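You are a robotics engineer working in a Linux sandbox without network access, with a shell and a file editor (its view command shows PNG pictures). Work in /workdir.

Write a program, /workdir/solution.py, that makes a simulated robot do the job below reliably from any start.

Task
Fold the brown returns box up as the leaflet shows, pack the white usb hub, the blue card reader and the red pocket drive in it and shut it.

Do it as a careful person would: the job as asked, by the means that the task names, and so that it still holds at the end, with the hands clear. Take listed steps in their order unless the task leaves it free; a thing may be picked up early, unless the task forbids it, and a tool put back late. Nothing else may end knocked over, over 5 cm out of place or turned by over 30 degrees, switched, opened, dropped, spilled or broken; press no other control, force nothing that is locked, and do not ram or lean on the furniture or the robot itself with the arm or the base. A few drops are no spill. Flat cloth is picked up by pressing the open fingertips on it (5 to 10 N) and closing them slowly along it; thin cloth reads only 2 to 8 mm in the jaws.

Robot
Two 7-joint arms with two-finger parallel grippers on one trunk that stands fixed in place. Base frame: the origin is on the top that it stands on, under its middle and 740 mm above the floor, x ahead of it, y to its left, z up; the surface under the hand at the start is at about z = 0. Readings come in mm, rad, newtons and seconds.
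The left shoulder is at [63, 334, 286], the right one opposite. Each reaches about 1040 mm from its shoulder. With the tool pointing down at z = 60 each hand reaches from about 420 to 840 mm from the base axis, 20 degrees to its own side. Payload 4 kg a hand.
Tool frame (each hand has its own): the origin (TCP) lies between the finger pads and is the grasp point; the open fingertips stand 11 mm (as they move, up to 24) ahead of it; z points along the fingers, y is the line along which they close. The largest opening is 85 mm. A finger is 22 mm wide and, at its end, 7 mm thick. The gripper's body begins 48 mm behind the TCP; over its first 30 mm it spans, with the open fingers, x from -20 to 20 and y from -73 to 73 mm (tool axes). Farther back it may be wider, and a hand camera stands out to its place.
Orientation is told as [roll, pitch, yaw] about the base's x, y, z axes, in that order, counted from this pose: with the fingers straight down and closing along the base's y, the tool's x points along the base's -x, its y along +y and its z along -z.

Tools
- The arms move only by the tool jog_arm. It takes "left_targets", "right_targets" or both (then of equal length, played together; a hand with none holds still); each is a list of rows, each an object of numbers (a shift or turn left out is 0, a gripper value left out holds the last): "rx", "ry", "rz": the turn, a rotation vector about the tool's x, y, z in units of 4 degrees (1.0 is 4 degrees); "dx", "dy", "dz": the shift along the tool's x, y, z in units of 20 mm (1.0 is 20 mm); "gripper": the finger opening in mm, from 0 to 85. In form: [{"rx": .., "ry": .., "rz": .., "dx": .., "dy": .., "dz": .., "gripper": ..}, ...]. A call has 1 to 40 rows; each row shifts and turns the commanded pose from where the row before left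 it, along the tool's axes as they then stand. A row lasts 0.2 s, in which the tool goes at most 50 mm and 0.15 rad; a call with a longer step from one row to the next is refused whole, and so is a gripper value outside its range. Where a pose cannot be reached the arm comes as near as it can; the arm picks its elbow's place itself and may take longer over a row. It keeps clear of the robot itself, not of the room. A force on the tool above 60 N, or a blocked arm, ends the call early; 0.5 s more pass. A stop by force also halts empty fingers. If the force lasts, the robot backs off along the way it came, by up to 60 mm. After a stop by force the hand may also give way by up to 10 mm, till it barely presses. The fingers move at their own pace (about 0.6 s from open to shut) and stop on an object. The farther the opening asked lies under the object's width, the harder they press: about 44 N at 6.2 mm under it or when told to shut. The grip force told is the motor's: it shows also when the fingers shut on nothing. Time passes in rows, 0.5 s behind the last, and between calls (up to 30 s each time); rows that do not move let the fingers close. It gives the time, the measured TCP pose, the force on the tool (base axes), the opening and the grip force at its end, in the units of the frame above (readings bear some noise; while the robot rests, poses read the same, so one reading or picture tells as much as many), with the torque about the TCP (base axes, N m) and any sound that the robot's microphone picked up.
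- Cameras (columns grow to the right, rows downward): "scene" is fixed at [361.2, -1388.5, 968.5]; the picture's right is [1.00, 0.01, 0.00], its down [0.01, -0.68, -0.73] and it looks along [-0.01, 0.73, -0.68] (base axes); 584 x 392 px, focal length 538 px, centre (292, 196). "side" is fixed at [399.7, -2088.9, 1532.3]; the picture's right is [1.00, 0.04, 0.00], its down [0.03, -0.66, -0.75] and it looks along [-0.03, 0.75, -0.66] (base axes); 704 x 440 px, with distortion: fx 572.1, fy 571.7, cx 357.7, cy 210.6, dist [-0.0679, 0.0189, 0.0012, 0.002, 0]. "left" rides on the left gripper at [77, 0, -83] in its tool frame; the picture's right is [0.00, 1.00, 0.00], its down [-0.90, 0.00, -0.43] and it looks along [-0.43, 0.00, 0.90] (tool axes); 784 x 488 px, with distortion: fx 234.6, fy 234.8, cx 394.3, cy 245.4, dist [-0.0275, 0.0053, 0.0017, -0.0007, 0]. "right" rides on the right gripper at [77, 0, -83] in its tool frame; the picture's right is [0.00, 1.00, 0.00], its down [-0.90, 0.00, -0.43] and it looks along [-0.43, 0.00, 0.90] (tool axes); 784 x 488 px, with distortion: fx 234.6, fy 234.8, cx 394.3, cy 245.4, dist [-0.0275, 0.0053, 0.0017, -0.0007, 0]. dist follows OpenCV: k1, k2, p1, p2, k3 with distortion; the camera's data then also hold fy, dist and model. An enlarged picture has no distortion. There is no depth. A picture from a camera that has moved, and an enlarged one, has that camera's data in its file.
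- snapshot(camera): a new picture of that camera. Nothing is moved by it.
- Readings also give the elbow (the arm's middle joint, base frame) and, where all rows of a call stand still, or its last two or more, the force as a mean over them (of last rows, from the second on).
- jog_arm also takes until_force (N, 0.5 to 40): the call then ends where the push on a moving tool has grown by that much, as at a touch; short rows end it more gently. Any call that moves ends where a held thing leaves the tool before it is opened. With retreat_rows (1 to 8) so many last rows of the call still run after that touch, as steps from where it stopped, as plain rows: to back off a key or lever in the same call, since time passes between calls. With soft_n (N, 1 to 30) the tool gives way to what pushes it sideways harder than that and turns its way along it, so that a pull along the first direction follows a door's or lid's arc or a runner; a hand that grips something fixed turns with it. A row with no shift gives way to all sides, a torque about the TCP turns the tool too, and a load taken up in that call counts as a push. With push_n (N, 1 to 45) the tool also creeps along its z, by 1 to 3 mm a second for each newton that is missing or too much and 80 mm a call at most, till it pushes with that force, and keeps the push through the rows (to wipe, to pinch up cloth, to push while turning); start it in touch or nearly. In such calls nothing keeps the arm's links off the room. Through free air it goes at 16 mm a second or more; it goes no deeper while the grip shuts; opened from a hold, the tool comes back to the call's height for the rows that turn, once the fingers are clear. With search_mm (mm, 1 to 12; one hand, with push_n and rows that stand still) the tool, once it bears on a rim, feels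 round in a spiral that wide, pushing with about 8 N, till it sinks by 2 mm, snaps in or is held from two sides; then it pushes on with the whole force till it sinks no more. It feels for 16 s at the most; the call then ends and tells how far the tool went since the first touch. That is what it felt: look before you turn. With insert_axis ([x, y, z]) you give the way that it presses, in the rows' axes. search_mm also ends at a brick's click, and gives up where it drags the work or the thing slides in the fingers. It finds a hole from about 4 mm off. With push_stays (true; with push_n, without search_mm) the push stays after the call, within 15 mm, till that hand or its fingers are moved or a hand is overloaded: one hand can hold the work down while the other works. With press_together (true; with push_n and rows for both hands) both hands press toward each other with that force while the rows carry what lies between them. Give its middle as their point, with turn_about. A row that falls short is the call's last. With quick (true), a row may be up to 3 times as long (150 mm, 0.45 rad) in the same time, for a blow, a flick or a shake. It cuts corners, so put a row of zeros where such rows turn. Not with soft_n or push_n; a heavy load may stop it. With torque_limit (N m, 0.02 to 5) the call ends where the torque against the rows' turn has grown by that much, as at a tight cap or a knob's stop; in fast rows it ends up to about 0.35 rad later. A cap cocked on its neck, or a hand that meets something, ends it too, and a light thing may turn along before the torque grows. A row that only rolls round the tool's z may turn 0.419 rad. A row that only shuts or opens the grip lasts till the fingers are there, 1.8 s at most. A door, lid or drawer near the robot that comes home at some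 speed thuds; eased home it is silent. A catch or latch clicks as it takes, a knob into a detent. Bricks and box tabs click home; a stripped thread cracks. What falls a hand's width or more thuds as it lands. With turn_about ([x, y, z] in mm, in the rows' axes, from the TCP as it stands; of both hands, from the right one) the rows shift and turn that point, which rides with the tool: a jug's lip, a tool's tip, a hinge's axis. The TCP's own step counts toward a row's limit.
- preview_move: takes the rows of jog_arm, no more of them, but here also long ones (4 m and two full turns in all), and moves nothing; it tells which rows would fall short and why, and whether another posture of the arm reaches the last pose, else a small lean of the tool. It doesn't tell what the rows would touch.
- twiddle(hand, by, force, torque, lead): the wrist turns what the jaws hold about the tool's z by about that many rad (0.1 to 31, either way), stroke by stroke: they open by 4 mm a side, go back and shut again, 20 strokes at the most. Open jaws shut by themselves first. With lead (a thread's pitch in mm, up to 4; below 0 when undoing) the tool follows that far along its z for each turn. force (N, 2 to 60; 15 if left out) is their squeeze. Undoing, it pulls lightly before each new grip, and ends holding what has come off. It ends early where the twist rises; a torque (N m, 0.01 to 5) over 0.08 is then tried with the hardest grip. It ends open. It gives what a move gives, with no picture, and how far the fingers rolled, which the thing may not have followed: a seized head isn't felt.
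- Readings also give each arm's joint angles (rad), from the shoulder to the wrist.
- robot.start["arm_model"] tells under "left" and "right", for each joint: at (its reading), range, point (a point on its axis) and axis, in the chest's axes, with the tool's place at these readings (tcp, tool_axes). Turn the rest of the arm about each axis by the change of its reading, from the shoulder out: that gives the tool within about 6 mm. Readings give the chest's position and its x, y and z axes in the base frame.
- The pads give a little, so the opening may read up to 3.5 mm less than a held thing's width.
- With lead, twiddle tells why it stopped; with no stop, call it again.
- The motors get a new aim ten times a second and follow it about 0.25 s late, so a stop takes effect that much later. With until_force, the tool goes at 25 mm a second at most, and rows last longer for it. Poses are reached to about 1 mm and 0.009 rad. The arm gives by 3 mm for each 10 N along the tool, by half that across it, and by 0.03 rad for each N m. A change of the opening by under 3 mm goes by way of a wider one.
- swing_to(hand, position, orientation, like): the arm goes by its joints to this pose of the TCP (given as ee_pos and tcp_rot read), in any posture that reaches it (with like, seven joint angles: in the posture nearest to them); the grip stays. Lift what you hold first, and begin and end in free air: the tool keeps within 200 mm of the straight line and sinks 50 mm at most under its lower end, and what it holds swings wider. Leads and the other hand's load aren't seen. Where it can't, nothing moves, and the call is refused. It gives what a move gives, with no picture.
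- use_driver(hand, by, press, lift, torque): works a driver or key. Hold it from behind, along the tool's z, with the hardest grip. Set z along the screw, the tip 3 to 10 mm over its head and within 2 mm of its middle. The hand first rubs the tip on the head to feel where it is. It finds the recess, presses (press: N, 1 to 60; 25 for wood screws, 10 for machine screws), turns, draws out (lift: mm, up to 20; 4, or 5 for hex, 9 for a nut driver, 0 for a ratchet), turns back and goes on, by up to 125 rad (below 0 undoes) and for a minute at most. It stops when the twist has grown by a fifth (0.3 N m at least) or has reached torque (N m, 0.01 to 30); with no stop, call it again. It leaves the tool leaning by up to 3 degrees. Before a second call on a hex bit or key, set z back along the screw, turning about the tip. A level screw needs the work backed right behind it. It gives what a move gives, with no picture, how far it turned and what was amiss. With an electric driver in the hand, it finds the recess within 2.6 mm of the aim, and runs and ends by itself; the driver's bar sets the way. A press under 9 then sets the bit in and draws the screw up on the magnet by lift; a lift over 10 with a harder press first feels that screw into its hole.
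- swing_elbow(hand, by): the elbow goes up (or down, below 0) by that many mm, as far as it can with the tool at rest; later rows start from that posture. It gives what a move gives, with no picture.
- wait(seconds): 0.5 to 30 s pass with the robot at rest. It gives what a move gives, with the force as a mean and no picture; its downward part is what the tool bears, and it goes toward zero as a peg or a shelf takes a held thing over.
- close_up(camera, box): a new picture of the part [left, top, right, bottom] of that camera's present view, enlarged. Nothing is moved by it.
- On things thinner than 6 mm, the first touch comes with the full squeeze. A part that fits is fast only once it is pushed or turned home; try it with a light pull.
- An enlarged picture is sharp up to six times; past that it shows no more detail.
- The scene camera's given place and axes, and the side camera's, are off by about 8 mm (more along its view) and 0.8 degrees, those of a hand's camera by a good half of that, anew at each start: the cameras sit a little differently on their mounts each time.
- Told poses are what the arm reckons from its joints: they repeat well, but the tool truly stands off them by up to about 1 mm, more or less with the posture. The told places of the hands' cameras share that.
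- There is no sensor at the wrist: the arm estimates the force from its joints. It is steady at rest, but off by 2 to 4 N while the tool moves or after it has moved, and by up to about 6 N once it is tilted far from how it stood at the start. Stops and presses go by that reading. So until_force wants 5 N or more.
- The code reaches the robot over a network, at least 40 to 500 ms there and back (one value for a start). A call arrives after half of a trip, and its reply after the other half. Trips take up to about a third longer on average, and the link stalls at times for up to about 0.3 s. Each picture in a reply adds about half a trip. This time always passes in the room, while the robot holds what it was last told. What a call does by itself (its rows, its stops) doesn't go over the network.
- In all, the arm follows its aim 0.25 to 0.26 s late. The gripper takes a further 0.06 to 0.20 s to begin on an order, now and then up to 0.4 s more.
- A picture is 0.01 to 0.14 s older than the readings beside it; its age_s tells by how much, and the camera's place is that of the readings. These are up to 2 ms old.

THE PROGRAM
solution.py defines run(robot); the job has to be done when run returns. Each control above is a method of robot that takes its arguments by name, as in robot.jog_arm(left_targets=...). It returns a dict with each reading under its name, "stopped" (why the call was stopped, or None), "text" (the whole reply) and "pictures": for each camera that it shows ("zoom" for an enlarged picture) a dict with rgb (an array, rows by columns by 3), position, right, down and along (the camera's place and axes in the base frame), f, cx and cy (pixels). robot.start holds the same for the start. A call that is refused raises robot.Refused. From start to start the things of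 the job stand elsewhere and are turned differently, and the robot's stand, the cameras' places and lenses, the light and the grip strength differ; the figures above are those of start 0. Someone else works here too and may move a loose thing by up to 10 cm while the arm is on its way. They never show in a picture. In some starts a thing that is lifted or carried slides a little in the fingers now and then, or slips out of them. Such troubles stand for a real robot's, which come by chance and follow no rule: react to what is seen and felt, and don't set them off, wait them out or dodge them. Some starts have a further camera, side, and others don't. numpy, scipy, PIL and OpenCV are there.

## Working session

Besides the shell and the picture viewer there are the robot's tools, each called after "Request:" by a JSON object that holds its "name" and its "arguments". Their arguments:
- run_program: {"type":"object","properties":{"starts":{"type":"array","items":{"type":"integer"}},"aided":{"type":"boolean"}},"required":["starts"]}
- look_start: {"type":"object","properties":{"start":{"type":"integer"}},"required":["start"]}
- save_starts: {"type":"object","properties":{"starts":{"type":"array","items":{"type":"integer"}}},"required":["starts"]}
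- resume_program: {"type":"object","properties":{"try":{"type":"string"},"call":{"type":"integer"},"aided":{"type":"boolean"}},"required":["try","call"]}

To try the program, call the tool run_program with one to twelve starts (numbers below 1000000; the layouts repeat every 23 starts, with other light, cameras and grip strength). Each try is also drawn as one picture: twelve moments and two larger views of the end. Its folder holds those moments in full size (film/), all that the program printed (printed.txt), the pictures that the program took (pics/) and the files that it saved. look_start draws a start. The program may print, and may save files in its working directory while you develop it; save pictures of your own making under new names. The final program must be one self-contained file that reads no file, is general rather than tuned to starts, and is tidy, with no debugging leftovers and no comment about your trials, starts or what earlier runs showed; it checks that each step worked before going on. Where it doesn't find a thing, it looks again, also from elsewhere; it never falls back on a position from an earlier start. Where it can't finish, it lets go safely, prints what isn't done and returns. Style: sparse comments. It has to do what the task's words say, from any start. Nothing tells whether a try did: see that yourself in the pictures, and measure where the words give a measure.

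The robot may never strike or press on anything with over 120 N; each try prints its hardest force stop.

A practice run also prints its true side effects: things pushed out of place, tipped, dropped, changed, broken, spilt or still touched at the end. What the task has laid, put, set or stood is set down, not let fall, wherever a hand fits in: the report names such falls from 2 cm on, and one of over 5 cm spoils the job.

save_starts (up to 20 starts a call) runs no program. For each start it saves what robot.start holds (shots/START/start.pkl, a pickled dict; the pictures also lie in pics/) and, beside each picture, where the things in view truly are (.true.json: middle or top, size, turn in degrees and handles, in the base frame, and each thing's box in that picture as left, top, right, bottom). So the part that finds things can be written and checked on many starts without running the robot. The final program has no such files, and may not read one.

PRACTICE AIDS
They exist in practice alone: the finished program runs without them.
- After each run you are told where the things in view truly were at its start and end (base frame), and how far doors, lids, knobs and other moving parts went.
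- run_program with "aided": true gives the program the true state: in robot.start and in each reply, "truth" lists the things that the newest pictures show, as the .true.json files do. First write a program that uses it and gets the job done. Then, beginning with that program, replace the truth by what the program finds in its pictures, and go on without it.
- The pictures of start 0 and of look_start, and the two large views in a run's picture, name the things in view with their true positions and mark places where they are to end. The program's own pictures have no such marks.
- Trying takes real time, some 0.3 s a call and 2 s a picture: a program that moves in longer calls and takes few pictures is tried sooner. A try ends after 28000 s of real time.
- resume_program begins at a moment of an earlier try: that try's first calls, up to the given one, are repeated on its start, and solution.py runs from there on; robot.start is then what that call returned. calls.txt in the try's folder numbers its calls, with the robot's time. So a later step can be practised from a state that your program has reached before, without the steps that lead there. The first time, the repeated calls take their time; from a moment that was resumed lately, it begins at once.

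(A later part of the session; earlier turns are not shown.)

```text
truly, parts that move: brown returns box right side turns from 90 (shut) to 0 (open) degrees: 0 at the start, 0 to 146 on the way, 89 at the end; brown returns box right back ear turns from 90 (shut) to 0 (open) degrees: 0 at the start, -27.2 to 146.2 on the way, 85.7 at the end; brown returns box right front ear turns from 90 (shut) to 0 (open) degrees: -0 at the start, -27.3 to 145.2 on the way, 89.6 at the end; brown returns box right lid wing turns from 90 (shut) to 0 (open) degrees: 0 at the start, 0 to 161.9 on the way, 96.9 at the end; brown returns box back wall turns from 90 (shut) to 0 (open) degrees: -0 at the start, -0.8 to 43.5 on the way, 43 at the end; brown returns box front wall turns from 90 (shut) to 0 (open) degrees: -0 at the start, -0.1 to 90.9 on the way, 89.5 at the end; brown returns box wall top turns from 90 (shut) to 0 (open) degrees: -0 at the start, -0.4 to 98.3 on the way, 85.5 at the end; brown returns box inner wall turns from 90 (shut) to 0 (open) degrees: -0 at the start, -0 to 108.9 on the way, 93.7 at the end
 err[-1.7 -0.9 0.0] (39, 0)
#515 t1299 r2440     clasp r tip [ -17.7 -145.7    6.6] F [ 0.6  0.6 -0.5] op 42.0 
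#519 t1304 r2446   glance r err[-2.1 -2.1 -0.0] held err[-1.7 -1.9 -0.1] (67, 0)
#521 t1310 r2451     down 0 stopped in row 20 (right hand): the forc r tip [43.3 -6.4  9.4] F [-0.2 -0.2 -0.1] op 42.0 
#524 t1313 r2454   spot blue True err[0.4 -0.6 0.0] (20, 0)
#524 t1313 r2455 transfer white usb hub right [ 499.5 -339.4] [ 335.  -240.3]
#527 t1319 r2460   spot white True err[-1.6 2.3 0.0] (38, 6)
Trouble: the right hand met something beside the white usb hub
#533 t1331 r2470   look err[-2.0 -1.8 -0.0] (210, 0) ear-- 83/90 | true (343 -290 7.0) 
#533 t1331 r2470 == step 13 lid place (340 -287 7.4)
#533 t1331 r2471 transfer white usb hub right [ 498.9 -339.8] [ 334.7 -240.2]
#536 t1337 r2476   spot white True err[-2.7 0.8 0.1] (42, 2)
Trouble: the right hand met something beside the white usb hub
#542 t1347 r2485   look err[-1.9 -0.9 -0.1] (206, 0) ear-- 83/90 | true (343 -290 7.0) 
#542 t1347 r2485 == step 13 lid place (340 -287 7.4)
#542 t1347 r2485 transfer white usb hub right [ 499.2 -339.5] [ 334.9 -239.3]
#545 t1352 r2490   spot white True err[-2.6 0.6 0.2] (42, 0)
Trouble: the right hand met something beside the white usb hub
#551 t1363 r2499   look err[-2.1 -1.3 -0.2] (208, 0) rim 79/86 ear-- 83/90 | true (343 -290 7.0) 
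#551 t1363 r2499 == step 13 lid place (340 -287 7.4)
#551 t1363 r2500 transfer white usb hub right [ 499.2 -339.7] [ 334.7 -239.6]
#554 t1368 r2504   spot white True err[-2.7 0.8 0.1] (42, 1)
Trouble: the right hand met something beside the white usb hub
#560 t1378 r2514   look err[-2.1 -1.0 -0.1] (207, 0) rim 79/86 ear-- 82/90 | true (343 -290 7.0) 
#560 t1378 r2514 == step 13 lid place (340 -287 7.4)
#560 t1378 r2514 transfer white usb hub right [ 499.3 -339.8] [ 334.7 -239.4]
#563 t1384 r2520   spot white True err[-2.4 0.3 0.2] (44, 0)
Trouble: the right hand met something beside the white usb hub
#569 t1395 r2530   look err[-2.3 -1.1 -0.2] (211, 0) rim 79/86 ear-- 82/90 | true (343 -290 7.0) 
#569 t1395 r2530 == step 13 lid place (340 -287 7.4)
#569 t1395 r2531 transfer white usb hub right [ 499.2 -339.9] [ 334.5 -239.5]
#572 t1402 r2537   spot white True err[-1.7 2.1 0.1] (38, 6)
Trouble: the right hand met something beside the white usb hub
#578 t1414 r2549   look err[-2.2 -1.2 -0.2] (206, 0) rim 79/86 ear-- 82/90 | true (343 -290 7.0) 
#578 t1414 r2549 FAILED the lid is not folded
#578 t1414 r2549 memory 247 cpu 252

start 262: the program ran to its end; ended at 260 s after 60 calls; force stops 0; side effects: none; picture: runs/068_start262/film.png
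truly, at the start (base frame, mm): brown returns box middle [91.0, 168.0, 2.0], turned -1.0 degrees; white usb hub middle [32.0, -98.0, 9.0], turned -180.0 degrees; brown returns box inside top [91.0, 170.0, 3.0], turned -1.0 degrees; blue card reader middle [317.0, 6.0, 9.0], turned 72.0 degrees; red pocket drive middle [315.0, -154.0, 8.0], turned -103.0 degrees; box leaflet middle [506.0, 244.0, 133.0], turned -88.0 degrees; brown returns box right back ear middle [216.0, 274.0, 2.0], turned to 0.0 degrees (shut 90.0, open 0.0); brown returns box right lid wing middle [207.0, 381.0, 2.0], turned to 0.0 degrees (shut 90.0, open 0.0); brown returns box right front ear middle [213.0, 59.0, 2.0], turned to -0.0 degrees (shut 90.0, open 0.0); brown returns box right side middle [214.0, 166.0, 2.0], turned to 0.0 degrees (shut 90.0, open 0.0); brown returns box inner wall middle [89.0, 1.0, 2.0], turned to -0.0 degrees (shut 90.0, open 0.0); brown returns box wall top middle [89.0, 30.0, 2.0], turned to -0.0 degrees (shut 90.0, open 0.0); brown returns box lid middle [94.0, 379.0, 2.0], turned to 0.0 degrees (shut 90.0, open 0.0); brown returns box front wall middle [90.0, 60.0, 2.0], turned to -0.0 degrees (shut 90.0, open 0.0); brown returns box back wall middle [93.0, 276.0, 2.0], turned to -0.0 degrees (shut 90.0, open 0.0)
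truly, at the end (base frame, mm): brown returns box middle [91.0, 168.0, 2.0], turned -1.0 degrees; white usb hub middle [32.0, -98.0, 9.0], turned -180.0 degrees; brown returns box inside top [91.0, 170.0, 3.0], turned -1.0 degrees; blue card reader middle [317.0, 6.0, 9.0], turned 72.0 degrees; red pocket drive middle [315.0, -154.0, 8.0], turned -103.0 degrees; brown returns box lid flap middle [96.0, 478.0, 2.0], turned to 0.0 degrees (shut 90.0, open 0.0); brown returns box right lid wing middle [207.0, 381.0, 2.0], turned to 0.0 degrees (shut 90.0, open 0.0); brown returns box lid middle [94.0, 379.0, 2.0], turned to 0.0 degrees (shut 90.0, open 0.0)
truly, parts that move: brown returns box right back ear turns from 90 (shut) to 0 (open) degrees: 0 at the start, 0 to 0 on the way, 0 at the end; brown returns box right lid wing turns from 90 (shut) to 0 (open) degrees: 0 at the start, 0 to 0 on the way, 0 at the end; brown returns box right front ear turns from 90 (shut) to 0 (open) degrees: -0 at the start, -0 to -0 on the way, -0 at the end; brown returns box right side turns from 90 (shut) to 0 (open) degrees: 0 at the start, 0 to 0 on the way, 0 at the end; brown returns box inner wall turns from 90 (shut) to 0 (open) degrees: -0 at the start, -0 to -0 on the way, -0 at the end; brown returns box wall top turns from 90 (shut) to 0 (open) degrees: -0 at the start, -0 to -0 on the way, -0 at the end; brown returns box lid turns from 90 (shut) to 0 (open) degrees: 0 at the start, 0 to 0 on the way, 0 at the end; brown returns box front wall turns from 90 (shut) to 0 (open) degrees: -0 at the start, -0 to -0 on the way, -0 at the end
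#6 t4 r15 calibrate: box err[4.5 -2.4 0.4] wall (array([1., 0.]), 611.0344178842274) leaflet err[6.0 -3.6 0.6]
#24 t62 r89 calibrated 6 err[-1.3 -1.0 0.2] [0. 0. 0. 0. 0. 0.] [-1.2  1.2  7.9 -0.1 -0.1 -0.3] [-1.2 -3.9 -1.1  0.4  0.6  0.4] [0. 0. 0. 0. 0. 0.]
#24 t62 r145   hunt ['red pocket drive', 'blue card reader']
Trouble: no free way for the left hand
#60 t260 r636 FAILED the red pocket drive or the blue card reader is not to be seen
#60 t260 r636 memory 227 cpu 81

start 263: the program ran to its end; ended at 1563 s after 563 calls; force stops 0; side effects: none; picture: runs/068_start263/film.png
truly, at the start (base frame, mm): brown returns box middle [90.0, 153.0, 2.0], turned 7.0 degrees; white usb hub middle [77.0, -205.0, 9.0], turned -117.0 degrees; brown returns box inside top [90.0, 154.0, 3.0], turned 7.0 degrees; blue card reader middle [348.0, -153.0, 9.0], turned -114.0 degrees; red pocket drive middle [274.0, -63.0, 8.0], turned -2.0 degrees; box leaflet middle [470.0, 228.0, 133.0], turned -76.0 degrees; brown returns box right front ear middle [225.0, 61.0, 2.0], turned to -0.0 degrees (shut 90.0, open 0.0); brown returns box right side middle [212.0, 167.0, 2.0], turned to 0.0 degrees (shut 90.0, open 0.0); brown returns box right back ear middle [199.0, 274.0, 2.0], turned to 0.0 degrees (shut 90.0, open 0.0); brown returns box front wall middle [103.0, 45.0, 2.0], turned to -0.0 degrees (shut 90.0, open 0.0); brown returns box wall top middle [106.0, 15.0, 2.0], turned to -0.0 degrees (shut 90.0, open 0.0); brown returns box inner wall middle [110.0, -14.0, 2.0], turned to -0.0 degrees (shut 90.0, open 0.0)
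truly, at the end (base frame, mm): brown returns box middle [393.0, -300.0, 2.0], turned 14.0 degrees; white usb hub middle [385.0, -249.0, 12.0], turned -166.0 degrees; brown returns box inside top [393.0, -298.0, 3.0], turned 14.0 degrees; blue card reader middle [442.0, -296.0, 12.0], turned -166.0 degrees; red pocket drive middle [360.0, -318.0, 11.0], turned -167.0 degrees; brown returns box lid middle [391.0, -293.0, 52.0], turned to 94.3 degrees (shut 90.0, open 0.0); brown returns box back wall middle [373.0, -220.0, 28.0], turned to 87.8 degrees (shut 90.0, open 0.0); brown returns box left back ear middle [309.0, -240.0, 28.0], turned to 89.5 degrees (shut 90.0, open 0.0); brown returns box left lid wing middle [304.0, -318.0, 31.0], turned to 94.3 degrees (shut 90.0, open 0.0); brown returns box right back ear middle [439.0, -207.0, 28.0], turned to 89.5 degrees (shut 90.0, open 0.0); brown returns box left side middle [299.0, -323.0, 28.0], turned to 89.7 degrees (shut 90.0, open 0.0); brown returns box wall top middle [412.0, -376.0, 55.0], turned to 85.4 degrees (shut 90.0, open 0.0); brown returns box right lid wing middle [480.0, -273.0, 31.0], turned to 94.2 degrees (shut 90.0, open 0.0); brown returns box right side middle [487.0, -276.0, 28.0], turned to 89.7 degrees (shut 90.0, open 0.0); brown returns box lid flap middle [410.0, -368.0, 27.0], turned to 85.5 degrees (shut 90.0, open 0.0); brown returns box inner wall middle [411.0, -372.0, 29.0], turned to 93.8 degrees (shut 90.0, open 0.0)
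truly, parts that move: brown returns box right front ear turns from 90 (shut) to 0 (open) degrees: -0 at the start, -27.9 to 144.5 on the way, 89.6 at the end; brown returns box right side turns from 90 (shut) to 0 (open) degrees: 0 at the start, 0 to 146.6 on the way, 89.7 at the end; brown returns box right back ear turns from 90 (shut) to 0 (open) degrees: 0 at the start, -27.9 to 143.8 on the way, 89.5 at the end; brown returns box front wall turns from 90 (shut) to 0 (open) degrees: -0 at the start, -1.5 to 91.2 on the way, 89.5 at the end; brown returns box wall top turns from 90 (shut) to 0 (open) degrees: -0 at the start, -0.4 to 98.2 on the way, 85.4 at the end; brown returns box inner wall turns from 90 (shut) to 0 (open) degrees: -0 at the start, -0 to 108.3 on the way, 93.8 at the end; brown returns box back wall turns from 90 (shut) to 0 (open) degrees: -0 at the start, -0.9 to 90.5 on the way, 87.8 at the end; brown returns box right lid wing turns from 90 (shut) to 0 (open) degrees: 0 at the start, 0 to 159.2 on the way, 94.2 at the end
1] [ 440.6 -293.5]
#502 t1423 r2507   spot blue True err[1.1 3.3 0.1] (40, 0)
#505 t1429 r2511     clasp r tip [175.4  89.5   2.5] F [-0.9 -1.1 -0.8] op 42.1 
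#509 t1435 r2518   glance r err[5.3 -0.6 0.5] held err[3.5 -0.8 0.3] (70, 0)
#511 t1441 r2525     down 0 stopped in row 20 (right hand): the forc r tip [45.5 -6.2  5.7] F [-2.3 -1.6  1.2] op 42.1 
#514 t1445 r2529   spot blue True err[1.6 -0.3 0.3] (25, 0)
#514 t1445 r2530 transfer white usb hub right [ 561.  -406.6] [ 382.7 -248.4]
#518 t1452 r2536   spot white True err[4.4 -0.3 0.1] (44, 0)
#521 t1457 r2539     clasp r tip [ 135.  -145.5    6.4] F [-1.  -1.2 -1.3] op 32.0 
#525 t1468 r2554   glance r err[-0.8 -2.3 0.4] held err[3.5 -0.8 0.3] (51, 4)
#527 t1474 r2559     down 0 stopped in row 20 (right hand): the forc r tip [-1.  51.9  9.8] F [ 0.4 -0.9 -0.7] op 32.0 
#530 t1477 r2563   spot white True err[-1.2 -1.1 -0.1] (43, 0)
#533 t1482 r2568   look err[0.1 -3.0 0.2] (209, 0) | true (392 -298 14.0) 
#533 t1482 r2568 team 30.9 left 3 [   4.9 -106.    48.6] [-2.9  5.3 -8. ]
#538 t1500 r2581   glance r err[2.7 -5.0 0.3] held err[0.1 -3.0 0.2] (105, 0)
#539 t1500 r2583   glance l err[0.6 -1.8 0.5] held err[0.1 -3.0 0.2] (100, 9)
#541 t1504 r2587   glance l err[0.7 -1.8 0.5] held err[0.1 -3.0 0.2] (102, 7)
#542 t1513 r2597     hooked l tip [-0.3 17.7 81.8] F [ 1.5 -0.2  0. ] op 40.0 
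#543 t1517 r2601     (-105, 108) r tip [  -3.1 -113.5  103.1] F [-0.3 -1.7 -1.7] op 0.0 
#544 t1520 r2606     (-64, 85) r tip [ -2.3 -73.4  80. ] F [-0.3 -2.9 -2.1] op 0.0 
#545 t1521 r2607     (-62, 84) r tip [ -2.3 -72.1  78.7] F [ 0.4 -2.3 -3.1] op 0.0 
#546 t1524 r2610     pressed l tip [-0.4 16.2 78.2] F [0.8 3.4 9.5] op 40.5 
#547 t1526 r2613     (-62, 71) r tip [ -2.5 -72.2  65.6] F [ 1.2 -4.7 -1.2] op 0.0 
#548 t1528 r2617     pressed l tip [ 0.3 15.2 71.6] F [ 0.2  4.4 15.5] op 41.2 
#549 t1530 r2619   ! stopped in row 5 (left hand): the held thing left the tool; the commanded pose is now the  
#550 t1532 r2622     (-100, 74) r tip [  -2.4 -109.4   68.9] F [-1.4 -0.1 -1.6] op 0.0 
#552 t1537 r2627     shut l tip [ 0.  13.4 57.7] F [ 0.3  1.4 14.2] op 41.2 
#554 t1544 r2636   ! stopped in row 4 (left hand): the held thing left the tool; the commanded pose is now the  
#563 t1562 r2654   look err[0.7 0.1 0.4] (155, 0) back 90/88 lid 84/94 flap 82/86 ear-- 83/90 ear-+ 83/90 ear++ 83/90 | true (393 -300 14.0) side+=90 ear++=90 back=88 lid=94 ear-+=90 flap=86
#563 t1562 r2654 DONE
#563 t1562 r2654 memory 251 cpu 262

start 267: the program ran to its end; ended at 1619 s after 581 calls; force stops 0; side effects: none; picture: runs/068_start267/film.png
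truly, at the start (base frame, mm): brown returns box middle [171.0, 151.0, 2.0], turned -4.0 degrees; white usb hub middle [175.0, -224.0, 9.0], turned 137.0 degrees; brown returns box inside top [171.0, 153.0, 3.0], turned -4.0 degrees; blue card reader middle [194.0, -118.0, 9.0], turned -121.0 degrees; red pocket drive middle [42.0, -182.0, 8.0], turned 69.0 degrees; box leaflet middle [483.0, 110.0, 133.0], turned -87.0 degrees; brown returns box right side middle [294.0, 143.0, 2.0], turned to 0.0 degrees (shut 90.0, open 0.0); brown returns box right back ear middle [301.0, 250.0, 2.0], turned to 0.0 degrees (shut 90.0, open 0.0); brown returns box right front ear middle [286.0, 36.0, 2.0], turned to -0.0 degrees (shut 90.0, open 0.0); brown returns box right lid wing middle [297.0, 358.0, 2.0], turned to 0.0 degrees (shut 90.0, open 0.0); brown returns box back wall middle [178.0, 259.0, 2.0], turned to -0.0 degrees (shut 90.0, open 0.0); brown returns box front wall middle [164.0, 43.0, 2.0], turned to -0.0 degrees (shut 90.0, open 0.0); brown returns box wall top middle [162.0, 13.0, 2.0], turned to -0.0 degrees (shut 90.0, open 0.0); brown returns box inner wall middle [160.0, -16.0, 2.0], turned to -0.0 degrees (shut 90.0, open 0.0); brown returns box lid middle [185.0, 362.0, 2.0], turned to 0.0 degrees (shut 90.0, open 0.0)
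truly, at the end (base frame, mm): brown returns box middle [250.0, 406.0, 2.0], turned 1.0 degrees; white usb hub middle [175.0, -224.0, 9.0], turned 137.0 degrees; brown returns box inside top [250.0, 407.0, 3.0], turned 1.0 degrees; blue card reader middle [273.0, 271.0, 9.0], turned -164.0 degrees; red pocket drive middle [210.0, 399.0, 11.0], turned 1.0 degrees; brown returns box lid flap middle [249.0, 600.0, 184.0], turned to 65.7 degrees (shut 90.0, open 0.0); brown returns box left lid wing middle [158.0, 553.0, 116.0], turned to 91.7 degrees (shut 90.0, open 0.0); brown returns box lid middle [249.0, 569.0, 101.0], turned to 12.7 degrees (shut 90.0, open 0.0); brown returns box right lid wing middle [341.0, 554.0, 116.0], turned to 91.2 degrees (shut 90.0, open 0.0); brown returns box left back ear middle [182.0, 485.0, 29.0], turned to 86.0 degrees (shut 90.0, open 0.0); brown returns box left side middle [153.0, 405.0, 28.0], turned to 88.9 degrees (shut 90.0, open 0.0); brown returns box wall top middle [251.0, 327.0, 55.0], turned to 82.7 degrees (shut 90.0, open 0.0); brown returns box back wall middle [249.0, 507.0, 20.0], turned to 43.3 degrees (shut 90.0, open 0.0); brown returns box right back ear middle [317.0, 487.0, 29.0], turned to 85.5 degrees (shut 90.0, open 0.0); brown returns box inner wall middle [251.0, 331.0, 29.0], turned to 96.4 degrees (shut 90.0, open 0.0); brown returns box front wall middle [251.0, 324.0, 28.0], turned to 89.5 degrees (shut 90.0, open 0.0)
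truly, parts that move: brown returns box right side turns from 90 (shut) to 0 (open) degrees: 0 at the start, 0 to 142.8 on the way, 88.9 at the end; brown returns box right back ear turns from 90 (shut) to 0 (open) degrees: 0 at the start, -18.4 to 145.5 on the way, 85.5 at the end; brown returns box right front ear turns from 90 (shut) to 0 (open) degrees: -0 at the start, -18.4 to 144.6 on the way, 89.6 at the end; brown returns box right lid wing turns from 90 (shut) to 0 (open) degrees: 0 at the start, 0 to 153 on the way, 91.2 at the end; brown returns box back wall turns from 90 (shut) to 0 (open) degrees: -0 at the start, -0.5 to 44.1 on the way, 43.3 at the end; brown returns box front wall turns from 90 (shut) to 0 (open) degrees: -0 at the start, -0 to 91.5 on the way, 89.5 at the end; brown returns box wall top turns from 90 (shut) to 0 (open) degrees: -0 at the start, -0.1 to 98.2 on the way, 82.7 at the end; brown returns box inner wall turns from 90 (shut) to 0 (open) degrees: -0 at the start, -0.1 to 109.1 on the way, 96.4 at the end
err[0.8 0.4 0.4] held err[-0.3 -0.0 0.4] (49, 0)
#518 t1484 r2463     down 0 stopped in row 20 (left hand): the force l tip [-40.3  -5.8   9.5] F [ 0.5  0.6 -0.2] op 50.0 
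#521 t1487 r2467   spot red True err[-1.4 -0.1 -0.0] (35, 0)
#521 t1487 r2468 transfer blue card reader left [ 193.6 -117.9] [295.7 398.3]
#524 t1495 r2474   spot blue True err[0.1 0.3 0.1] (38, 0)
#527 t1500 r2478     clasp l tip [ -61.5 -522.6    6.2] F [-1.1 -0.2 -1.1] op 42.0 
#530 t1508 r2486   ! stopped in row 8 (left hand): the held thing left the tool; the commanded pose is now the  
Trouble: the left hand was stopped: stopped in row 8 (left hand): the held thing left the tool; the commanded pose i
#533 t1511 r2490   spot blue False err[0.5 0.4 -0.3] (37, 0)
#536 t1519 r2497   look err[-0.4 0.1 0.4] (210, 0) | true (251 404 0.0) 
#536 t1519 r2497 transfer blue card reader left [273.3 271.2] [295.6 398.4]
#539 t1526 r2504   spot blue True err[-0.1 0.4 -0.5] (40, 0)
Trouble: the left hand met something beside the blue card reader
#545 t1539 r2515   look err[-0.3 -0.1 -0.5] (215, 0) | true (251 405 1.0) 
#545 t1539 r2515 == step 13 lid place (251 405 0.3)
#545 t1539 r2516 transfer blue card reader left [273.1 271.4] [295.7 399.3]
#548 t1546 r2523   spot blue True err[0.9 0.9 -0.6] (36, 0)
Trouble: the left hand met something beside the blue card reader
#554 t1559 r2534   look err[-0.5 0.1 -0.4] (212, 0) | true (251 405 1.0) 
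#554 t1559 r2534 == step 13 lid place (251 405 0.3)
#554 t1559 r2535 transfer blue card reader left [273.2 271. ] [295.5 399.5]
#557 t1566 r2540   spot blue True err[1.7 0.9 -0.5] (36, 0)
Trouble: the left hand met something beside the blue card reader
#563 t1578 r2550   look err[-0.6 -0.1 -0.4] (214, 0) | true (251 405 1.0) 
#563 t1578 r2550 == step 13 lid place (251 405 0.3)
#563 t1578 r2551 transfer blue card reader left [273.2 270.9] [295.5 399.3]
#566 t1586 r2557   spot blue True err[1.8 1.4 -0.5] (37, 0)
Trouble: the left hand met something beside the blue card reader
#572 t1599 r2568   look err[0.5 -0.8 -0.4] (211, 0) | true (250 406 1.0) rim=83
#572 t1599 r2568 == step 13 lid place (251 405 0.3)
#572 t1599 r2568 transfer blue card reader left [273.2 271. ] [295.5 399.7]
#575 t1606 r2573   spot blue True err[0.9 0.6 -0.6] (36, 0)
Trouble: the left hand met something beside the blue card reader
#581 t1619 r2582   look err[0.3 -0.9 -0.4] (213, 0) | true (250 406 1.0) inner=96
#581 t1619 r2582 FAILED the lid is not folded
#581 t1619 r2582 memory 241 cpu 240

start 269: the program ran to its end; ended at 1565 s after 622 calls; force stops 0; side effects: none; picture: runs/068_start269/film.png
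truly, at the start (base frame, mm): brown returns box middle [198.0, 122.0, 2.0], turned 11.0 degrees; white usb hub middle [61.0, -144.0, 9.0], turned 14.0 degrees; brown returns box inside top [198.0, 124.0, 3.0], turned 11.0 degrees; blue card reader middle [360.0, -198.0, 9.0], turned 121.0 degrees; red pocket drive middle [217.0, -118.0, 8.0], turned 17.0 degrees; box leaflet middle [458.0, 207.0, 133.0], turned -82.0 degrees; brown returns box right side middle [319.0, 146.0, 2.0], turned to 0.0 degrees (shut 90.0, open 0.0); brown returns box right front ear middle [340.0, 41.0, 2.0], turned to -0.0 degrees (shut 90.0, open 0.0); brown returns box right back ear middle [298.0, 252.0, 2.0], turned to 0.0 degrees (shut 90.0, open 0.0); brown returns box front wall middle [220.0, 16.0, 2.0], turned to -0.0 degrees (shut 90.0, open 0.0); brown returns box right lid wing middle [267.0, 355.0, 2.0], turned to 0.0 degrees (shut 90.0, open 0.0); brown returns box back wall middle [177.0, 228.0, 2.0], turned to -0.0 degrees (shut 90.0, open 0.0); brown returns box wall top middle [225.0, -13.0, 2.0], turned to -0.0 degrees (shut 90.0, open 0.0); brown returns box inner wall middle [231.0, -42.0, 2.0], turned to -0.0 degrees (shut 90.0, open 0.0); brown returns box lid middle [157.0, 329.0, 2.0], turned to 0.0 degrees (shut 90.0, open 0.0)
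truly, at the end (base frame, mm): brown returns box middle [355.0, -252.0, 2.0], turned 7.0 degrees; white usb hub middle [345.0, -198.0, 12.0], turned 6.0 degrees; brown returns box inside top [355.0, -250.0, 3.0], turned 7.0 degrees; blue card reader middle [402.0, -252.0, 12.0], turned -174.0 degrees; red pocket drive middle [316.0, -261.0, 11.0], turned 5.0 degrees; brown returns box lid middle [355.0, -245.0, 51.0], turned to 94.3 degrees (shut 90.0, open 0.0); brown returns box back wall middle [346.0, -170.0, 28.0], turned to 88.2 degrees (shut 90.0, open 0.0); brown returns box right back ear middle [413.0, -166.0, 28.0], turned to 89.5 degrees (shut 90.0, open 0.0); brown returns box left back ear middle [280.0, -182.0, 28.0], turned to 89.5 degrees (shut 90.0, open 0.0); brown returns box right lid wing middle [447.0, -237.0, 31.0], turned to 89.6 degrees (shut 90.0, open 0.0); brown returns box wall top middle [365.0, -330.0, 55.0], turned to 82.1 degrees (shut 90.0, open 0.0); brown returns box right side middle [451.0, -241.0, 28.0], turned to 89.7 degrees (shut 90.0, open 0.0); brown returns box left lid wing middle [265.0, -258.0, 31.0], turned to 94.3 degrees (shut 90.0, open 0.0); brown returns box left side middle [259.0, -263.0, 28.0], turned to 89.7 degrees (shut 90.0, open 0.0); brown returns box inner wall middle [364.0, -326.0, 29.0], turned to 97.1 degrees (shut 90.0, open 0.0); brown returns box lid flap middle [364.0, -322.0, 26.0], turned to 85.6 degrees (shut 90.0, open 0.0)
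truly, parts that move: brown returns box right side turns from 90 (shut) to 0 (open) degrees: 0 at the start, 0 to 145.8 on the way, 89.7 at the end; brown returns box right front ear turns from 90 (shut) to 0 (open) degrees: -0 at the start, -26.8 to 145.7 on the way, 89.6 at the end; brown returns box right back ear turns from 90 (shut) to 0 (open) degrees: 0 at the start, -26.8 to 144.8 on the way, 89.5 at the end; brown returns box front wall turns from 90 (shut) to 0 (open) degrees: -0 at the start, -0.9 to 91.1 on the way, 89.5 at the end; brown returns box right lid wing turns from 90 (shut) to 0 (open) degrees: 0 at the start, 0 to 151.3 on the way, 89.6 at the end; brown returns box back wall turns from 90 (shut) to 0 (open) degrees: -0 at the start, -2 to 90.5 on the way, 88.2 at the end; brown returns box wall top turns from 90 (shut) to 0 (open) degrees: -0 at the start, -0.4 to 97.6 on the way, 82.1 at the end; brown returns box inner wall turns from 90 (shut) to 0 (open) degrees: -0 at the start, -0.2 to 108.5 on the way, 97.1 at the end
] (24, 0)
#574 t1454 r2526 transfer white usb hub left [ 196.8 -365.9] [ 349.3 -200.4]
#578 t1464 r2534   spot white True err[1.4 -1.8 -1.0] (44, 0)
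#579 t1466 r2535     drift 7.6 mm 0.3 deg over 65 mm 0 deg transfer [ 1.4  1.2  0.   0.5 -0.   1.4  0.2]
#580 t1468 r2537     drift 8.4 mm 0.3 deg over 25 mm 0 deg pack [ 1.4  1.3  0.   0.5 -0.   1.3  0.2]
#581 t1469 r2538     drift 8.2 mm 0.3 deg over 0 mm 0 deg grip [ 1.4  1.3  0.   0.5 -0.   1.3  0.2]
#581 t1469 r2538     clasp l tip [-170.8  -94.5    2. ] F [ 0.4  0.8 -0.1] op 32.0 
#582 t1472 r2542     drift 8.5 mm 0.6 deg over 109 mm 27 deg transfer [ 1.3  1.  -0.1  0.8  0.1  1.3  0.7]
#585 t1475 r2548   glance l err[-1.1 0.7 -0.3] held err[-0.7 2.9 -0.4] (79, 0)
#587 t1481 r2553     down 0 stopped in row 20 (left hand): the force l tip [-0.  52.5  5.1] F [ 0.6 -0.5  1.1] op 32.0 
#590 t1484 r2556   spot white True err[1.1 -0.6 -0.9] (44, 0)
#593 t1488 r2561   look err[0.4 0.2 -0.4] (195, 0) ear-- 82/90 | true (356 -255 7.0) 
#593 t1488 r2561 team 26.0 left 3 [   4.9 -106.    48.6] [-2.9  5.3 -8. ]
#599 t1508 r2575   glance r err[1.6 -1.5 -0.3] held err[0.4 0.2 -0.4] (100, 0)
#600 t1508 r2577   glance l err[-2.6 0.9 -0.1] held err[0.4 0.2 -0.4] (111, 6)
#602 t1512 r2580   glance l err[-2.6 1.0 -0.1] held err[0.4 0.2 -0.4] (109, 6)
#603 t1521 r2591     hooked l tip [-0.4 17.9 82.2] F [0.9 2.4 1.1] op 40.5 
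#604 t1524 r2595     (-105, 108) r tip [  -1.9 -114.1  103.3] F [ 1.7 -2.   2.2] op 0.0 
#605 t1528 r2599     (-64, 85) r tip [ -2.1 -74.4  80.2] F [ 1.2 -2.1  1.9] op 0.0 
#606 t1529 r2600     (-62, 84) r tip [ -2.6 -71.5  78.1] F [-0.8 -3.7  2.9] op 0.0 
#607 t1532 r2603     pressed l tip [ 1.6 15.9 78.6] F [2.6 4.  7.7] op 32.0 
#608 t1534 r2606     (-62, 71) r tip [ -2.1 -71.5  66.2] F [-0.2 -5.4  1.1] op 0.0 
#609 t1536 r2608     pressed l tip [ 0.8 15.5 71.4] F [-0.4  5.2 15.7] op 39.5 
#610 t1537 r2610   ! stopped in row 4 (left hand): the held thing left the tool; the commanded pose is now the  
#611 t1539 r2613     (-100, 74) r tip [  -1.6 -108.9   69.2] F [-1.2  1.2  2.5] op 0.0 
#613 t1544 r2617     shut l tip [ 0.6 13.4 57.3] F [-1.   2.9 13.6] op 39.2 
#615 t1553 r2626     drift 9.9 mm 0.7 deg over 90 mm 0 deg perform [ 1.1  0.7  0.2  1.5 -0.5  0.7 -2.3]
#622 t1564 r2638   look err[1.2 0.8 -1.2] (138, 0) back 86/88 lid 90/94 flap 85/86 ear-- 83/90 ear-+ 81/90 ear++ 83/90 | true (355 -252 7.0) ear++=90 back=88 lid=94 ear-+=90 flap=86
#622 t1564 r2638 DONE
#622 t1564 r2638 memory 247 cpu 307

start 274: the program ran to its end; ended at 1519 s after 551 calls; force stops 0; side effects: none; picture: runs/068_start274/film.png
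truly, at the start (base frame, mm): brown returns box middle [107.0, 159.0, 2.0], turned -8.0 degrees; white usb hub middle [180.0, -185.0, 9.0], turned -62.0 degrees; blue card reader middle [281.0, -58.0, 9.0], turned -145.0 degrees; red pocket drive middle [313.0, -211.0, 8.0], turned -15.0 degrees; box leaflet middle [484.0, 306.0, 133.0], turned -93.0 degrees; brown returns box right side middle [229.0, 142.0, 2.0], turned to 0.0 degrees (shut 90.0, open 0.0); brown returns box right back ear middle [244.0, 249.0, 2.0], turned to 0.0 degrees (shut 90.0, open 0.0); brown returns box right front ear middle [214.0, 36.0, 2.0], turned to -0.0 degrees (shut 90.0, open 0.0); brown returns box right lid wing middle [248.0, 356.0, 2.0], turned to 0.0 degrees (shut 90.0, open 0.0); brown returns box back wall middle [122.0, 266.0, 2.0], turned to -0.0 degrees (shut 90.0, open 0.0); brown returns box lid middle [136.0, 368.0, 2.0], turned to 0.0 degrees (shut 90.0, open 0.0); brown returns box front wall middle [92.0, 52.0, 2.0], turned to -0.0 degrees (shut 90.0, open 0.0); brown returns box wall top middle [88.0, 22.0, 2.0], turned to -0.0 degrees (shut 90.0, open 0.0)
truly, at the end (base frame, mm): brown returns box middle [345.0, -46.0, 2.0], turned -180.0 degrees; white usb hub middle [342.0, -97.0, 12.0], turned 0.0 degrees; brown returns box inside top [345.0, -48.0, 3.0], turned -180.0 degrees; red pocket drive middle [383.0, -36.0, 11.0], turned 180.0 degrees; brown returns box lid middle [345.0, -53.0, 51.0], turned to 94.7 degrees (shut 90.0, open 0.0); brown returns box right lid wing middle [253.0, -51.0, 31.0], turned to 90.9 degrees (shut 90.0, open 0.0); brown returns box right side middle [248.0, -47.0, 28.0], turned to 89.7 degrees (shut 90.0, open 0.0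); brown returns box wall top middle [344.0, 32.0, 55.0], turned to 82.3 degrees (shut 90.0, open 0.0); brown returns box right back ear middle [278.0, -125.0, 28.0], turned to 89.5 degrees (shut 90.0, open 0.0); brown returns box inner wall middle [344.0, 28.0, 29.0], turned to 96.9 degrees (shut 90.0, open 0.0); brown returns box lid flap middle [345.0, 24.0, 26.0], turned to 85.1 degrees (shut 90.0, open 0.0); brown returns box back wall middle [345.0, -129.0, 28.0], turned to 87.8 degrees (shut 90.0, open 0.0); brown returns box front wall middle [344.0, 35.0, 28.0], turned to 89.5 degrees (shut 90.0, open 0.0); brown returns box left back ear middle [412.0, -125.0, 28.0], turned to 89.5 degrees (shut 90.0, open 0.0); brown returns box left lid wing middle [436.0, -51.0, 31.0], turned to 93.2 degrees (shut 90.0, open 0.0); brown returns box left front ear middle [412.0, 32.0, 28.0], turned to 89.6 degrees (shut 90.0, open 0.0)
truly, parts that move: brown returns box right side turns from 90 (shut) to 0 (open) degrees: 0 at the start, 0 to 145.2 on the way, 89.7 at the end; brown returns box right back ear turns from 90 (shut) to 0 (open) degrees: 0 at the start, -25 to 145 on the way, 89.5 at the end; brown returns box right front ear turns from 90 (shut) to 0 (open) degrees: -0 at the start, -25.1 to 144.7 on the way, 89.6 at the end; brown returns box right lid wing turns from 90 (shut) to 0 (open) degrees: 0 at the start, 0 to 153.7 on the way, 90.9 at the end; brown returns box back wall turns from 90 (shut) to 0 (open) degrees: -0 at the start, -0.2 to 90.5 on the way, 87.8 at the end; brown returns box lid turns from 90 (shut) to 0 (open) degrees: 0 at the start, -0.3 to 94.7 on the way, 94.7 at the end; brown returns box front wall turns from 90 (shut) to 0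 (open) degrees: -0 at the start, -1.9 to 92.1 on the way, 89.5 at the end; brown returns box wall top turns from 90 (shut) to 0 (open) degrees: -0 at the start, -0 to 98.2 on the way, 82.3 at the end
.3 0.7 -0.1] (35, 0)
#495 t1375 r2359     clasp l tip [  66.7 -673.3    6.3] F [ 0.3 -0.6  3. ] op 41.9 
#496 t1379 r2363     drift 10.9 mm 2.2 deg over 221 mm 1 deg transfer [-0.2  0.6  0.   2.2  0.1  0.7  0.2]
#499 t1386 r2370   glance l err[0.3 3.0 0.3] held err[-0.6 2.1 0.1] (47, 0)
#501 t1392 r2376     down 0 stopped in row 20 (left hand): the force l tip [46.7 -6.6  9.5] F [0.7 0.9 2.7] op 41.9 
#504 t1396 r2380   spot blue True err[-2.3 0.6 0.2] (16, 0)
#504 t1396 r2380 transfer white usb hub left [316.7 488.4] [344.5 -97.9]
#509 t1411 r2390   spot white True err[0.0 1.1 0.1] (44, 0)
#512 t1417 r2394     clasp l tip [  26.1 -533.     6. ] F [-0.  -0.2  4. ] op 32.0 
#513 t1421 r2397     drift 4.9 mm 0.8 deg over 198 mm 31 deg transfer [-0.4  0.6 -0.3  2.2 -0.1  0.6  2.4]
#516 t1428 r2404   glance l err[1.9 1.5 0.1] held err[-0.6 2.1 0.1] (72, 0)
#518 t1434 r2409     down 0 stopped in row 20 (left hand): the force l tip [ 0.7 52.   8.7] F [0.5 1.2 3.3] op 32.0 
#521 t1437 r2413   spot white True err[1.5 0.7 -0.0] (44, 0)
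#524 t1442 r2418   look err[0.6 2.7 0.3] (181, 0) ear++ 79/86 | true (345 -48 -180.0) 
#524 t1442 r2418 team 24.3 right 3 [   0.  -106.    49.5] [-0.   5.3 -8.5]
#529 t1462 r2431   glance l err[-0.4 -0.1 0.2] held err[0.6 2.7 0.3] (101, 0)
#530 t1462 r2433   glance r err[-1.1 -1.2 -0.0] held err[0.6 2.7 0.3] (112, 0)
#532 t1466 r2436   glance r err[-1.1 -1.1 -0.1] held err[0.6 2.7 0.3] (112, 0)
#533 t1475 r2446     hooked r tip [ 0.5 17.8 82.2] F [0.9 3.7 3.2] op 40.0 
#534 t1478 r2450     (-105, 108) l tip [   0.3 -113.2  101.9] F [-1.  -2.   3.9] op 0.0 
#535 t1481 r2455     (-64, 85) l tip [ -0.1 -73.2  78.7] F [-1.  -4.1  4.2] op 0.0 
#536 t1482 r2457     (-62, 84) l tip [  0.2 -71.1  77.9] F [-1.1 -3.9  4.5] op 0.0 
#537 t1485 r2460     pressed r tip [-0.2 17.7 79.4] F [2.2 3.4 8.4] op 40.0 
#538 t1487 r2463     (-62, 71) l tip [ -0.1 -71.9  65.8] F [ 0.1 -4.   4.4] op 0.0 
#539 t1489 r2466     pressed r tip [-0.8 16.4 71.1] F [ 2.8  1.1 15.2] op 40.3 
#540 t1492 r2469     (-100, 74) l tip [  -0.2 -109.2   67.4] F [0.3 0.6 4.4] op 0.0 
#542 t1496 r2474     shut r tip [-0.8 15.6 57.1] F [ 1.7 -1.8 13.9] op 40.3 
#544 t1505 r2483     drift 4.1 mm 0.2 deg over 90 mm 0 deg perform [ 0.3  0.3 -0.3  2.1 -0.5  0.6 -1.7]
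#551 t1518 r2498   look err[-1.3 -2.6 0.3] (123, 0) back 92/88 lid 89/95 flap 86/85 ear++ 82/90 | true (345 -46 -180.0) ear++=90 back=88 lid=95 ear-+=90 flap=85
#551 t1518 r2498 DONE
#551 t1518 r2498 memory 242 cpu 249

start 256: the program ran to its end; ended at 1390 s after 542 calls; force stops 0; side effects: none; picture: runs/068_start256/film.png
truly, at the start (base frame, mm): brown returns box middle [249.0, -263.0, 2.0], turned 55.0 degrees; white usb hub middle [393.0, -637.0, 9.0], turned -27.0 degrees; brown returns box inside top [248.0, -262.0, 3.0], turned 55.0 degrees; blue card reader middle [408.0, -495.0, 9.0], turned 69.0 degrees; red pocket drive middle [513.0, -371.0, 8.0], turned -109.0 degrees; box leaflet middle [475.0, -56.0, 133.0], turned -51.0 degrees; brown returns box right side middle [320.0, -162.0, 2.0], turned to 0.0 degrees (shut 90.0, open 0.0); brown returns box right back ear middle [231.0, -101.0, 2.0], turned to 0.0 degrees (shut 90.0, open 0.0); brown returns box right front ear middle [408.0, -223.0, 2.0], turned to -0.0 degrees (shut 90.0, open 0.0); brown returns box right lid wing middle [137.0, -48.0, 2.0], turned to 0.0 degrees (shut 90.0, open 0.0); brown returns box inner wall middle [387.0, -359.0, 2.0], turned to -0.0 degrees (shut 90.0, open 0.0); brown returns box wall top middle [363.0, -342.0, 2.0], turned to -0.0 degrees (shut 90.0, open 0.0); brown returns box back wall middle [160.0, -201.0, 2.0], turned to -0.0 degrees (shut 90.0, open 0.0); brown returns box left front ear middle [268.0, -425.0, 2.0], turned to -0.0 degrees (shut 90.0, open 0.0); brown returns box front wall middle [338.0, -325.0, 2.0], turned to -0.0 degrees (shut 90.0, open 0.0); brown returns box lid middle [76.0, -143.0, 2.0],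 turned to 0.0 degrees (shut 90.0, open 0.0)
truly, at the end (base frame, mm): brown returns box middle [247.0, -407.0, 2.0], turned 2.0 degrees; white usb hub middle [243.0, -355.0, 12.0], turned 2.0 degrees; brown returns box inside top [247.0, -405.0, 3.0], turned 2.0 degrees; blue card reader middle [290.0, -413.0, 12.0], turned 3.0 degrees; red pocket drive middle [207.0, -417.0, 11.0], turned 1.0 degrees; brown returns box wall top middle [250.0, -485.0, 55.0], turned to 82.1 degrees (shut 90.0, open 0.0); brown returns box lid middle [247.0, -401.0, 51.0], turned to 93.4 degrees (shut 90.0, open 0.0); brown returns box inner wall middle [250.0, -481.0, 29.0], turned to 97.0 degrees (shut 90.0, open 0.0); brown returns box front wall middle [250.0, -488.0, 28.0], turned to 89.5 degrees (shut 90.0, open 0.0); brown returns box lid flap middle [250.0, -477.0, 26.0], turned to 86.7 degrees (shut 90.0, open 0.0); brown returns box left front ear middle [183.0, -488.0, 28.0], turned to 89.6 degrees (shut 90.0, open 0.0); brown returns box right front ear middle [318.0, -482.0, 28.0], turned to 89.6 degrees (shut 90.0, open 0.0); brown returns box left lid wing middle [156.0, -407.0, 31.0], turned to 91.2 degrees (shut 90.0, open 0.0); brown returns box right lid wing middle [338.0, -400.0, 31.0], turned to 94.0 degrees (shut 90.0, open 0.0); brown returns box left side middle [151.0, -410.0, 28.0], turned to 89.6 degrees (shut 90.0, open 0.0); brown returns box right side middle [344.0, -403.0, 28.0], turned to 89.6 degrees (shut 90.0, open 0.0)
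truly, parts that move: brown returns box right side turns from 90 (shut) to 0 (open) degrees: 0 at the start, 0 to 145.7 on the way, 89.6 at the end; brown returns box right back ear turns from 90 (shut) to 0 (open) degrees: 0 at the start, -26.3 to 145.3 on the way, 89.6 at the end; brown returns box right front ear turns from 90 (shut) to 0 (open) degrees: -0 at the start, -26.4 to 144.7 on the way, 89.6 at the end; brown returns box right lid wing turns from 90 (shut) to 0 (open) degrees: 0 at the start, 0 to 158.9 on the way, 94 at the end; brown returns box inner wall turns from 90 (shut) to 0 (open) degrees: -0 at the start, -0 to 108.8 on the way, 97 at the end; brown returns box wall top turns from 90 (shut) to 0 (open) degrees: -0 at the start, -0.2 to 98.3 on the way, 82.1 at the end; brown returns box back wall turns from 90 (shut) to 0 (open) degrees: -0 at the start, -1.2 to 90.5 on the way, 89.1 at the end; brown returns box left front ear turns from 90 (shut) to 0 (open) degrees: -0 at the start, -27.4 to 145.3 on the way, 89.6 at the end
ift 7.4 mm 0.7 deg over 0 mm 0 deg grip [-0.   1.   0.2  1.3  0.2  0.6 -0.8]
#489 t1271 r2333     clasp r tip [479.5 -69.7   6. ] F [-0.5  1.4  2.3] op 41.9 
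#490 t1274 r2335     drift 8.9 mm 0.7 deg over 141 mm 45 deg transfer [ 0.3  0.9  0.5  1.6 -0.   0.8 -1.5]
#493 t1278 r2341   glance r err[-1.4 0.2 0.7] held err[-2.2 -1.5 0.6] (55, 1)
#495 t1285 r2346     down 0 stopped in row 20 (right hand): the forc r tip [44.7 -5.3  9. ] F [-0.8  4.2  4.3] op 41.9 
#498 t1287 r2349   spot blue True err[-1.4 0.8 0.2] (34, 0)
#498 t1287 r2349 transfer white usb hub right [ 457.1 -734. ] [ 245.4 -357.5]
#501 t1297 r2359   spot white True err[-2.9 -1.3 0.8] (43, 1)
#504 t1302 r2362     clasp r tip [ 199.8 -329.1    6.6] F [-0.   3.5  2.4] op 32.3 
#508 t1309 r2373   glance r err[-1.1 -1.1 0.4] held err[-2.2 -1.5 0.6] (53, 12)
#510 t1315 r2378     down 0 stopped in row 20 (right hand): the forc r tip [-0.5 52.7  9.2] F [-1.6  2.2  3.5] op 32.0 
#513 t1318 r2382   spot white True err[-0.1 -0.9 0.7] (37, 7)
#516 t1324 r2387   look err[-2.4 -1.6 0.6] (204, 0) ear-- 82/90 | true (249 -408 1.0) 
#516 t1324 r2387 team 35.0 left 3 [  -4.9 -106.    48.6] [ 2.9  5.3 -8. ]
#520 t1333 r2395   glance r err[-3.9 -1.6 0.6] held err[-2.4 -1.6 0.6] (85, 0)
#521 t1333 r2397   glance l err[4.7 0.4 -0.3] held err[-2.4 -1.6 0.6] (29, 21)
#523 t1336 r2401   glance l err[4.8 0.3 -0.3] held err[-2.4 -1.6 0.6] (32, 21)
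#524 t1345 r2411     hooked l tip [ 0.3 17.3 83.2] F [0.7 1.1 2.9] op 40.3 
#525 t1348 r2415     (-105, 108) r tip [   2.2 -114.2  103. ] F [-0.   1.9  1.2] op 0.0 
#526 t1352 r2419     (-64, 85) r tip [  2.3 -73.5  79.7] F [-1.1 -1.7  3. ] op 0.0 
#527 t1353 r2421     (-62, 84) r tip [  2.2 -72.   79. ] F [ 0.2 -2.   3.4] op 0.0 
#528 t1355 r2424     pressed l tip [ 0.  16.1 78. ] F [0.1 2.6 7.8] op 40.8 
#529 t1357 r2426     (-62, 71) r tip [  1.8 -71.7  66.4] F [-0.9 -1.3  4.6] op 0.0 
#530 t1360 r2430     pressed l tip [ 2.6 15.8 69.9] F [ 3.3  4.7 13.8] op 40.3 
#531 t1362 r2432     (-100, 74) r tip [   2.8 -109.2   70. ] F [-0.1  4.8  4.5] op 0.0 
#533 t1367 r2437     shut l tip [-0.  14.2 57.1] F [ 0.8  3.7 14.2] op 40.0 
#535 t1375 r2446     drift 11.4 mm 0.6 deg over 90 mm 0 deg perform [ 1.4  0.9  0.3  1.  -0.4  0.9 -2.7]
#542 t1390 r2461   look err[2.7 0.6 0.8] (100, 21) back 89/89 lid 88/93 flap 86/87 ear-- 83/90 ear-+ 84/90 ear++ 83/90 | true (247 -407 2.0) ear++=90 inner=97 back=89 lid=93 ear-+=90 flap=87
#542 t1390 r2461 DONE
#542 t1390 r2461 memory 252 cpu 238
```

```bash
cd /workdir && W=165 ./lg 068_start252 440 492 | grep -v drift | tail -32; grep -n -i 'trouble' runs/068_start252/printed.txt | head -3
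```

```text
#442 look err[-2.0 -1.0 0.5] (199, 0) back 44/44 lid 13/13 ear-- 82/90 | true (270 -329 -157.0) back=44 lid=13
#442 == step 13 lid place (268 -333 -157.1)
#442 transfer red pocket drive right [ 643.3 -329.7] [ 301.3 -308.9]
#445 spot red True err[-0.2 -2.5 0.7] (48, 0)
#448 clasp r tip [-344.1 148.4 6.5] F [ 1.3 -1.3 -0.1] op 50.1 
#452 glance r err[-0.2 -0.9 0.3] held err[-2.0 -1.0 0.5] (75, 4)
#454 down 0 stopped in row 20 (right hand): the forc r tip [-38.5 -5.6 9.3] F [-0.7 -1.4 3. ] op 50.1 
#457 spot red True err[-2.5 -2.6 -0.3] (34, 0)
#457 transfer blue card reader right [ 562.6 -751.1] [ 224.3 -342.4]
#461 spot blue True err[-2.9 -1.4 0.0] (39, 0)
#464 clasp r tip [-103.2 503.3 6.4] F [ 3.2 -0.3 0.3] op 42.0 
#468 glance r err[0.1 -1.0 0.3] held err[-2.0 -1.0 0.5] (39, 0)
#470 down 0 stopped in row 20 (right hand): the forc r tip [48.1 -6.4 9.4] F [-0.2 -2.9 0.5] op 42.0 
#473 spot blue True err[1.2 -0.3 0.1] (24, 0)
#473 transfer white usb hub right [ 714.1 -451.6] [ 288.7 -377.6]
#477 spot white True err[-1.5 -1.2 0.7] (44, 0)
#480 clasp r tip [-361.8 289.1 6.2] F [ 3.2 -1.5 0.6] op 32.1 
#484 glance NO r held err[46.0 31.0 10.5] (4, 69)
Trouble: the box is not where it was
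#485 ! stopped in row 8 (right hand): the arm was blocked (hand on something outside); the comman 
Trouble: the right hand was stopped: stopped in row 8 (right hand): the arm was blocked (hand on something outside); 
#490 look err[-0.5 -0.1 -0.2] (151, 1) ear-- 82/90 | true (222 -361 -167.0) ear++=88 side+=91 back=41 side-=91 ear-+=88
#490 == step 13 lid place (268 -333 -157.1)
#490 slide left 5 5 5.7
Trouble: no free way for the left hand
203:Trouble: the box is not where it was
205:Trouble: the right hand was stopped: stopped in row 8 (right hand): the arm was blocked (hand on something outside); 
209:Trouble: no free way for the left hand
```

```bash
cd /workdir && W=150 ./lg 068_start258 | grep -v drift | grep -E 'Trouble|transfer|nudge|== step|spot.*False|!' | cut -c1-110 | tail -60 | awk '{k=$2$3$4; if(k!=p)print; p=k}' | tail -40
```

```text
#354 == step 7 rim place (360 -234 52.5)
#383 == step 8 inner place (360 -234 52.5)
#403 ! stopped in row 6 (right hand): the force on the tool changed by as much as was asked; the heard: click,
#410 == step 9 wing+ place (360 -234 52.5)
#441 == step 10 wing- place (321 -317 7.5)
Trouble: the white usb hub is not to be seen
#518 == step 10 wing- place (321 -317 7.5)
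#546 == step 11 flap place (321 -317 7.5)
Trouble: the box is not where it was
#554 == step 11 flap place (321 -317 7.5)
Trouble: the box is not where it was
#562 == step 11 flap place (321 -317 7.5)
Trouble: the box is not where it was
#570 == step 11 flap place (321 -317 7.5)
#594 == step 12 back place (321 -317 7.5)
#616 == step 13 lid place (321 -317 7.5)
#616 transfer red pocket drive left [306.9 308.7] [ 293.1 -330.7]
#632 transfer blue card reader right [505.8 -89.6] [ 376.4 -319.9]
#648 transfer white usb hub left [ -25.5 -166.2] [ 324.4 -268.2]
Trouble: the box is not where it was
#669 transfer white usb hub left [ -25.8 -164.3] [ 324.6 -267.9]
#677 ! stopped in row 8 (left hand): the held thing left the tool; the commanded pose is now the 
Trouble: the left hand was stopped: stopped in row 8 (left hand): the held thing left the tool; the commanded 
#680 spot white False err[0.3 1.7 -0.5] (44, 0)
#682 transfer white usb hub left [ -15.7 -167.3] [ 324.5 -267.8]
Trouble: the box is not where it was
#701 transfer white usb hub left [ -16.3 -169.4] [ 324.6 -267.7]
Trouble: the box is not where it was
#720 transfer white usb hub left [ -17. -169.7] [ 324.7 -268. ]
Trouble: the box is not where it was
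#739 transfer white usb hub left [ -17.7 -169.4] [ 324.6 -268. ]
Trouble: the box is not where it was
#758 transfer white usb hub left [ -17.2 -170. ] [ 324.8 -268.3]
#766 ! stopped in row 10 (left hand): the held thing left the tool; the commanded pose is now the 
Trouble: the left hand was stopped: stopped in row 10 (left hand): the held thing left the tool; the commanded
#769 spot white False err[0.6 1.4 0.1] (44, 0)
#772 transfer white usb hub left [ 28.8 -183.4] [ 324.5 -268.1]
Trouble: not all items are in the box
#793 == step 13 lid place (321 -317 7.5)
#810 ! stopped in row 4 (left hand): the held thing left the tool; the commanded pose is now the 
```

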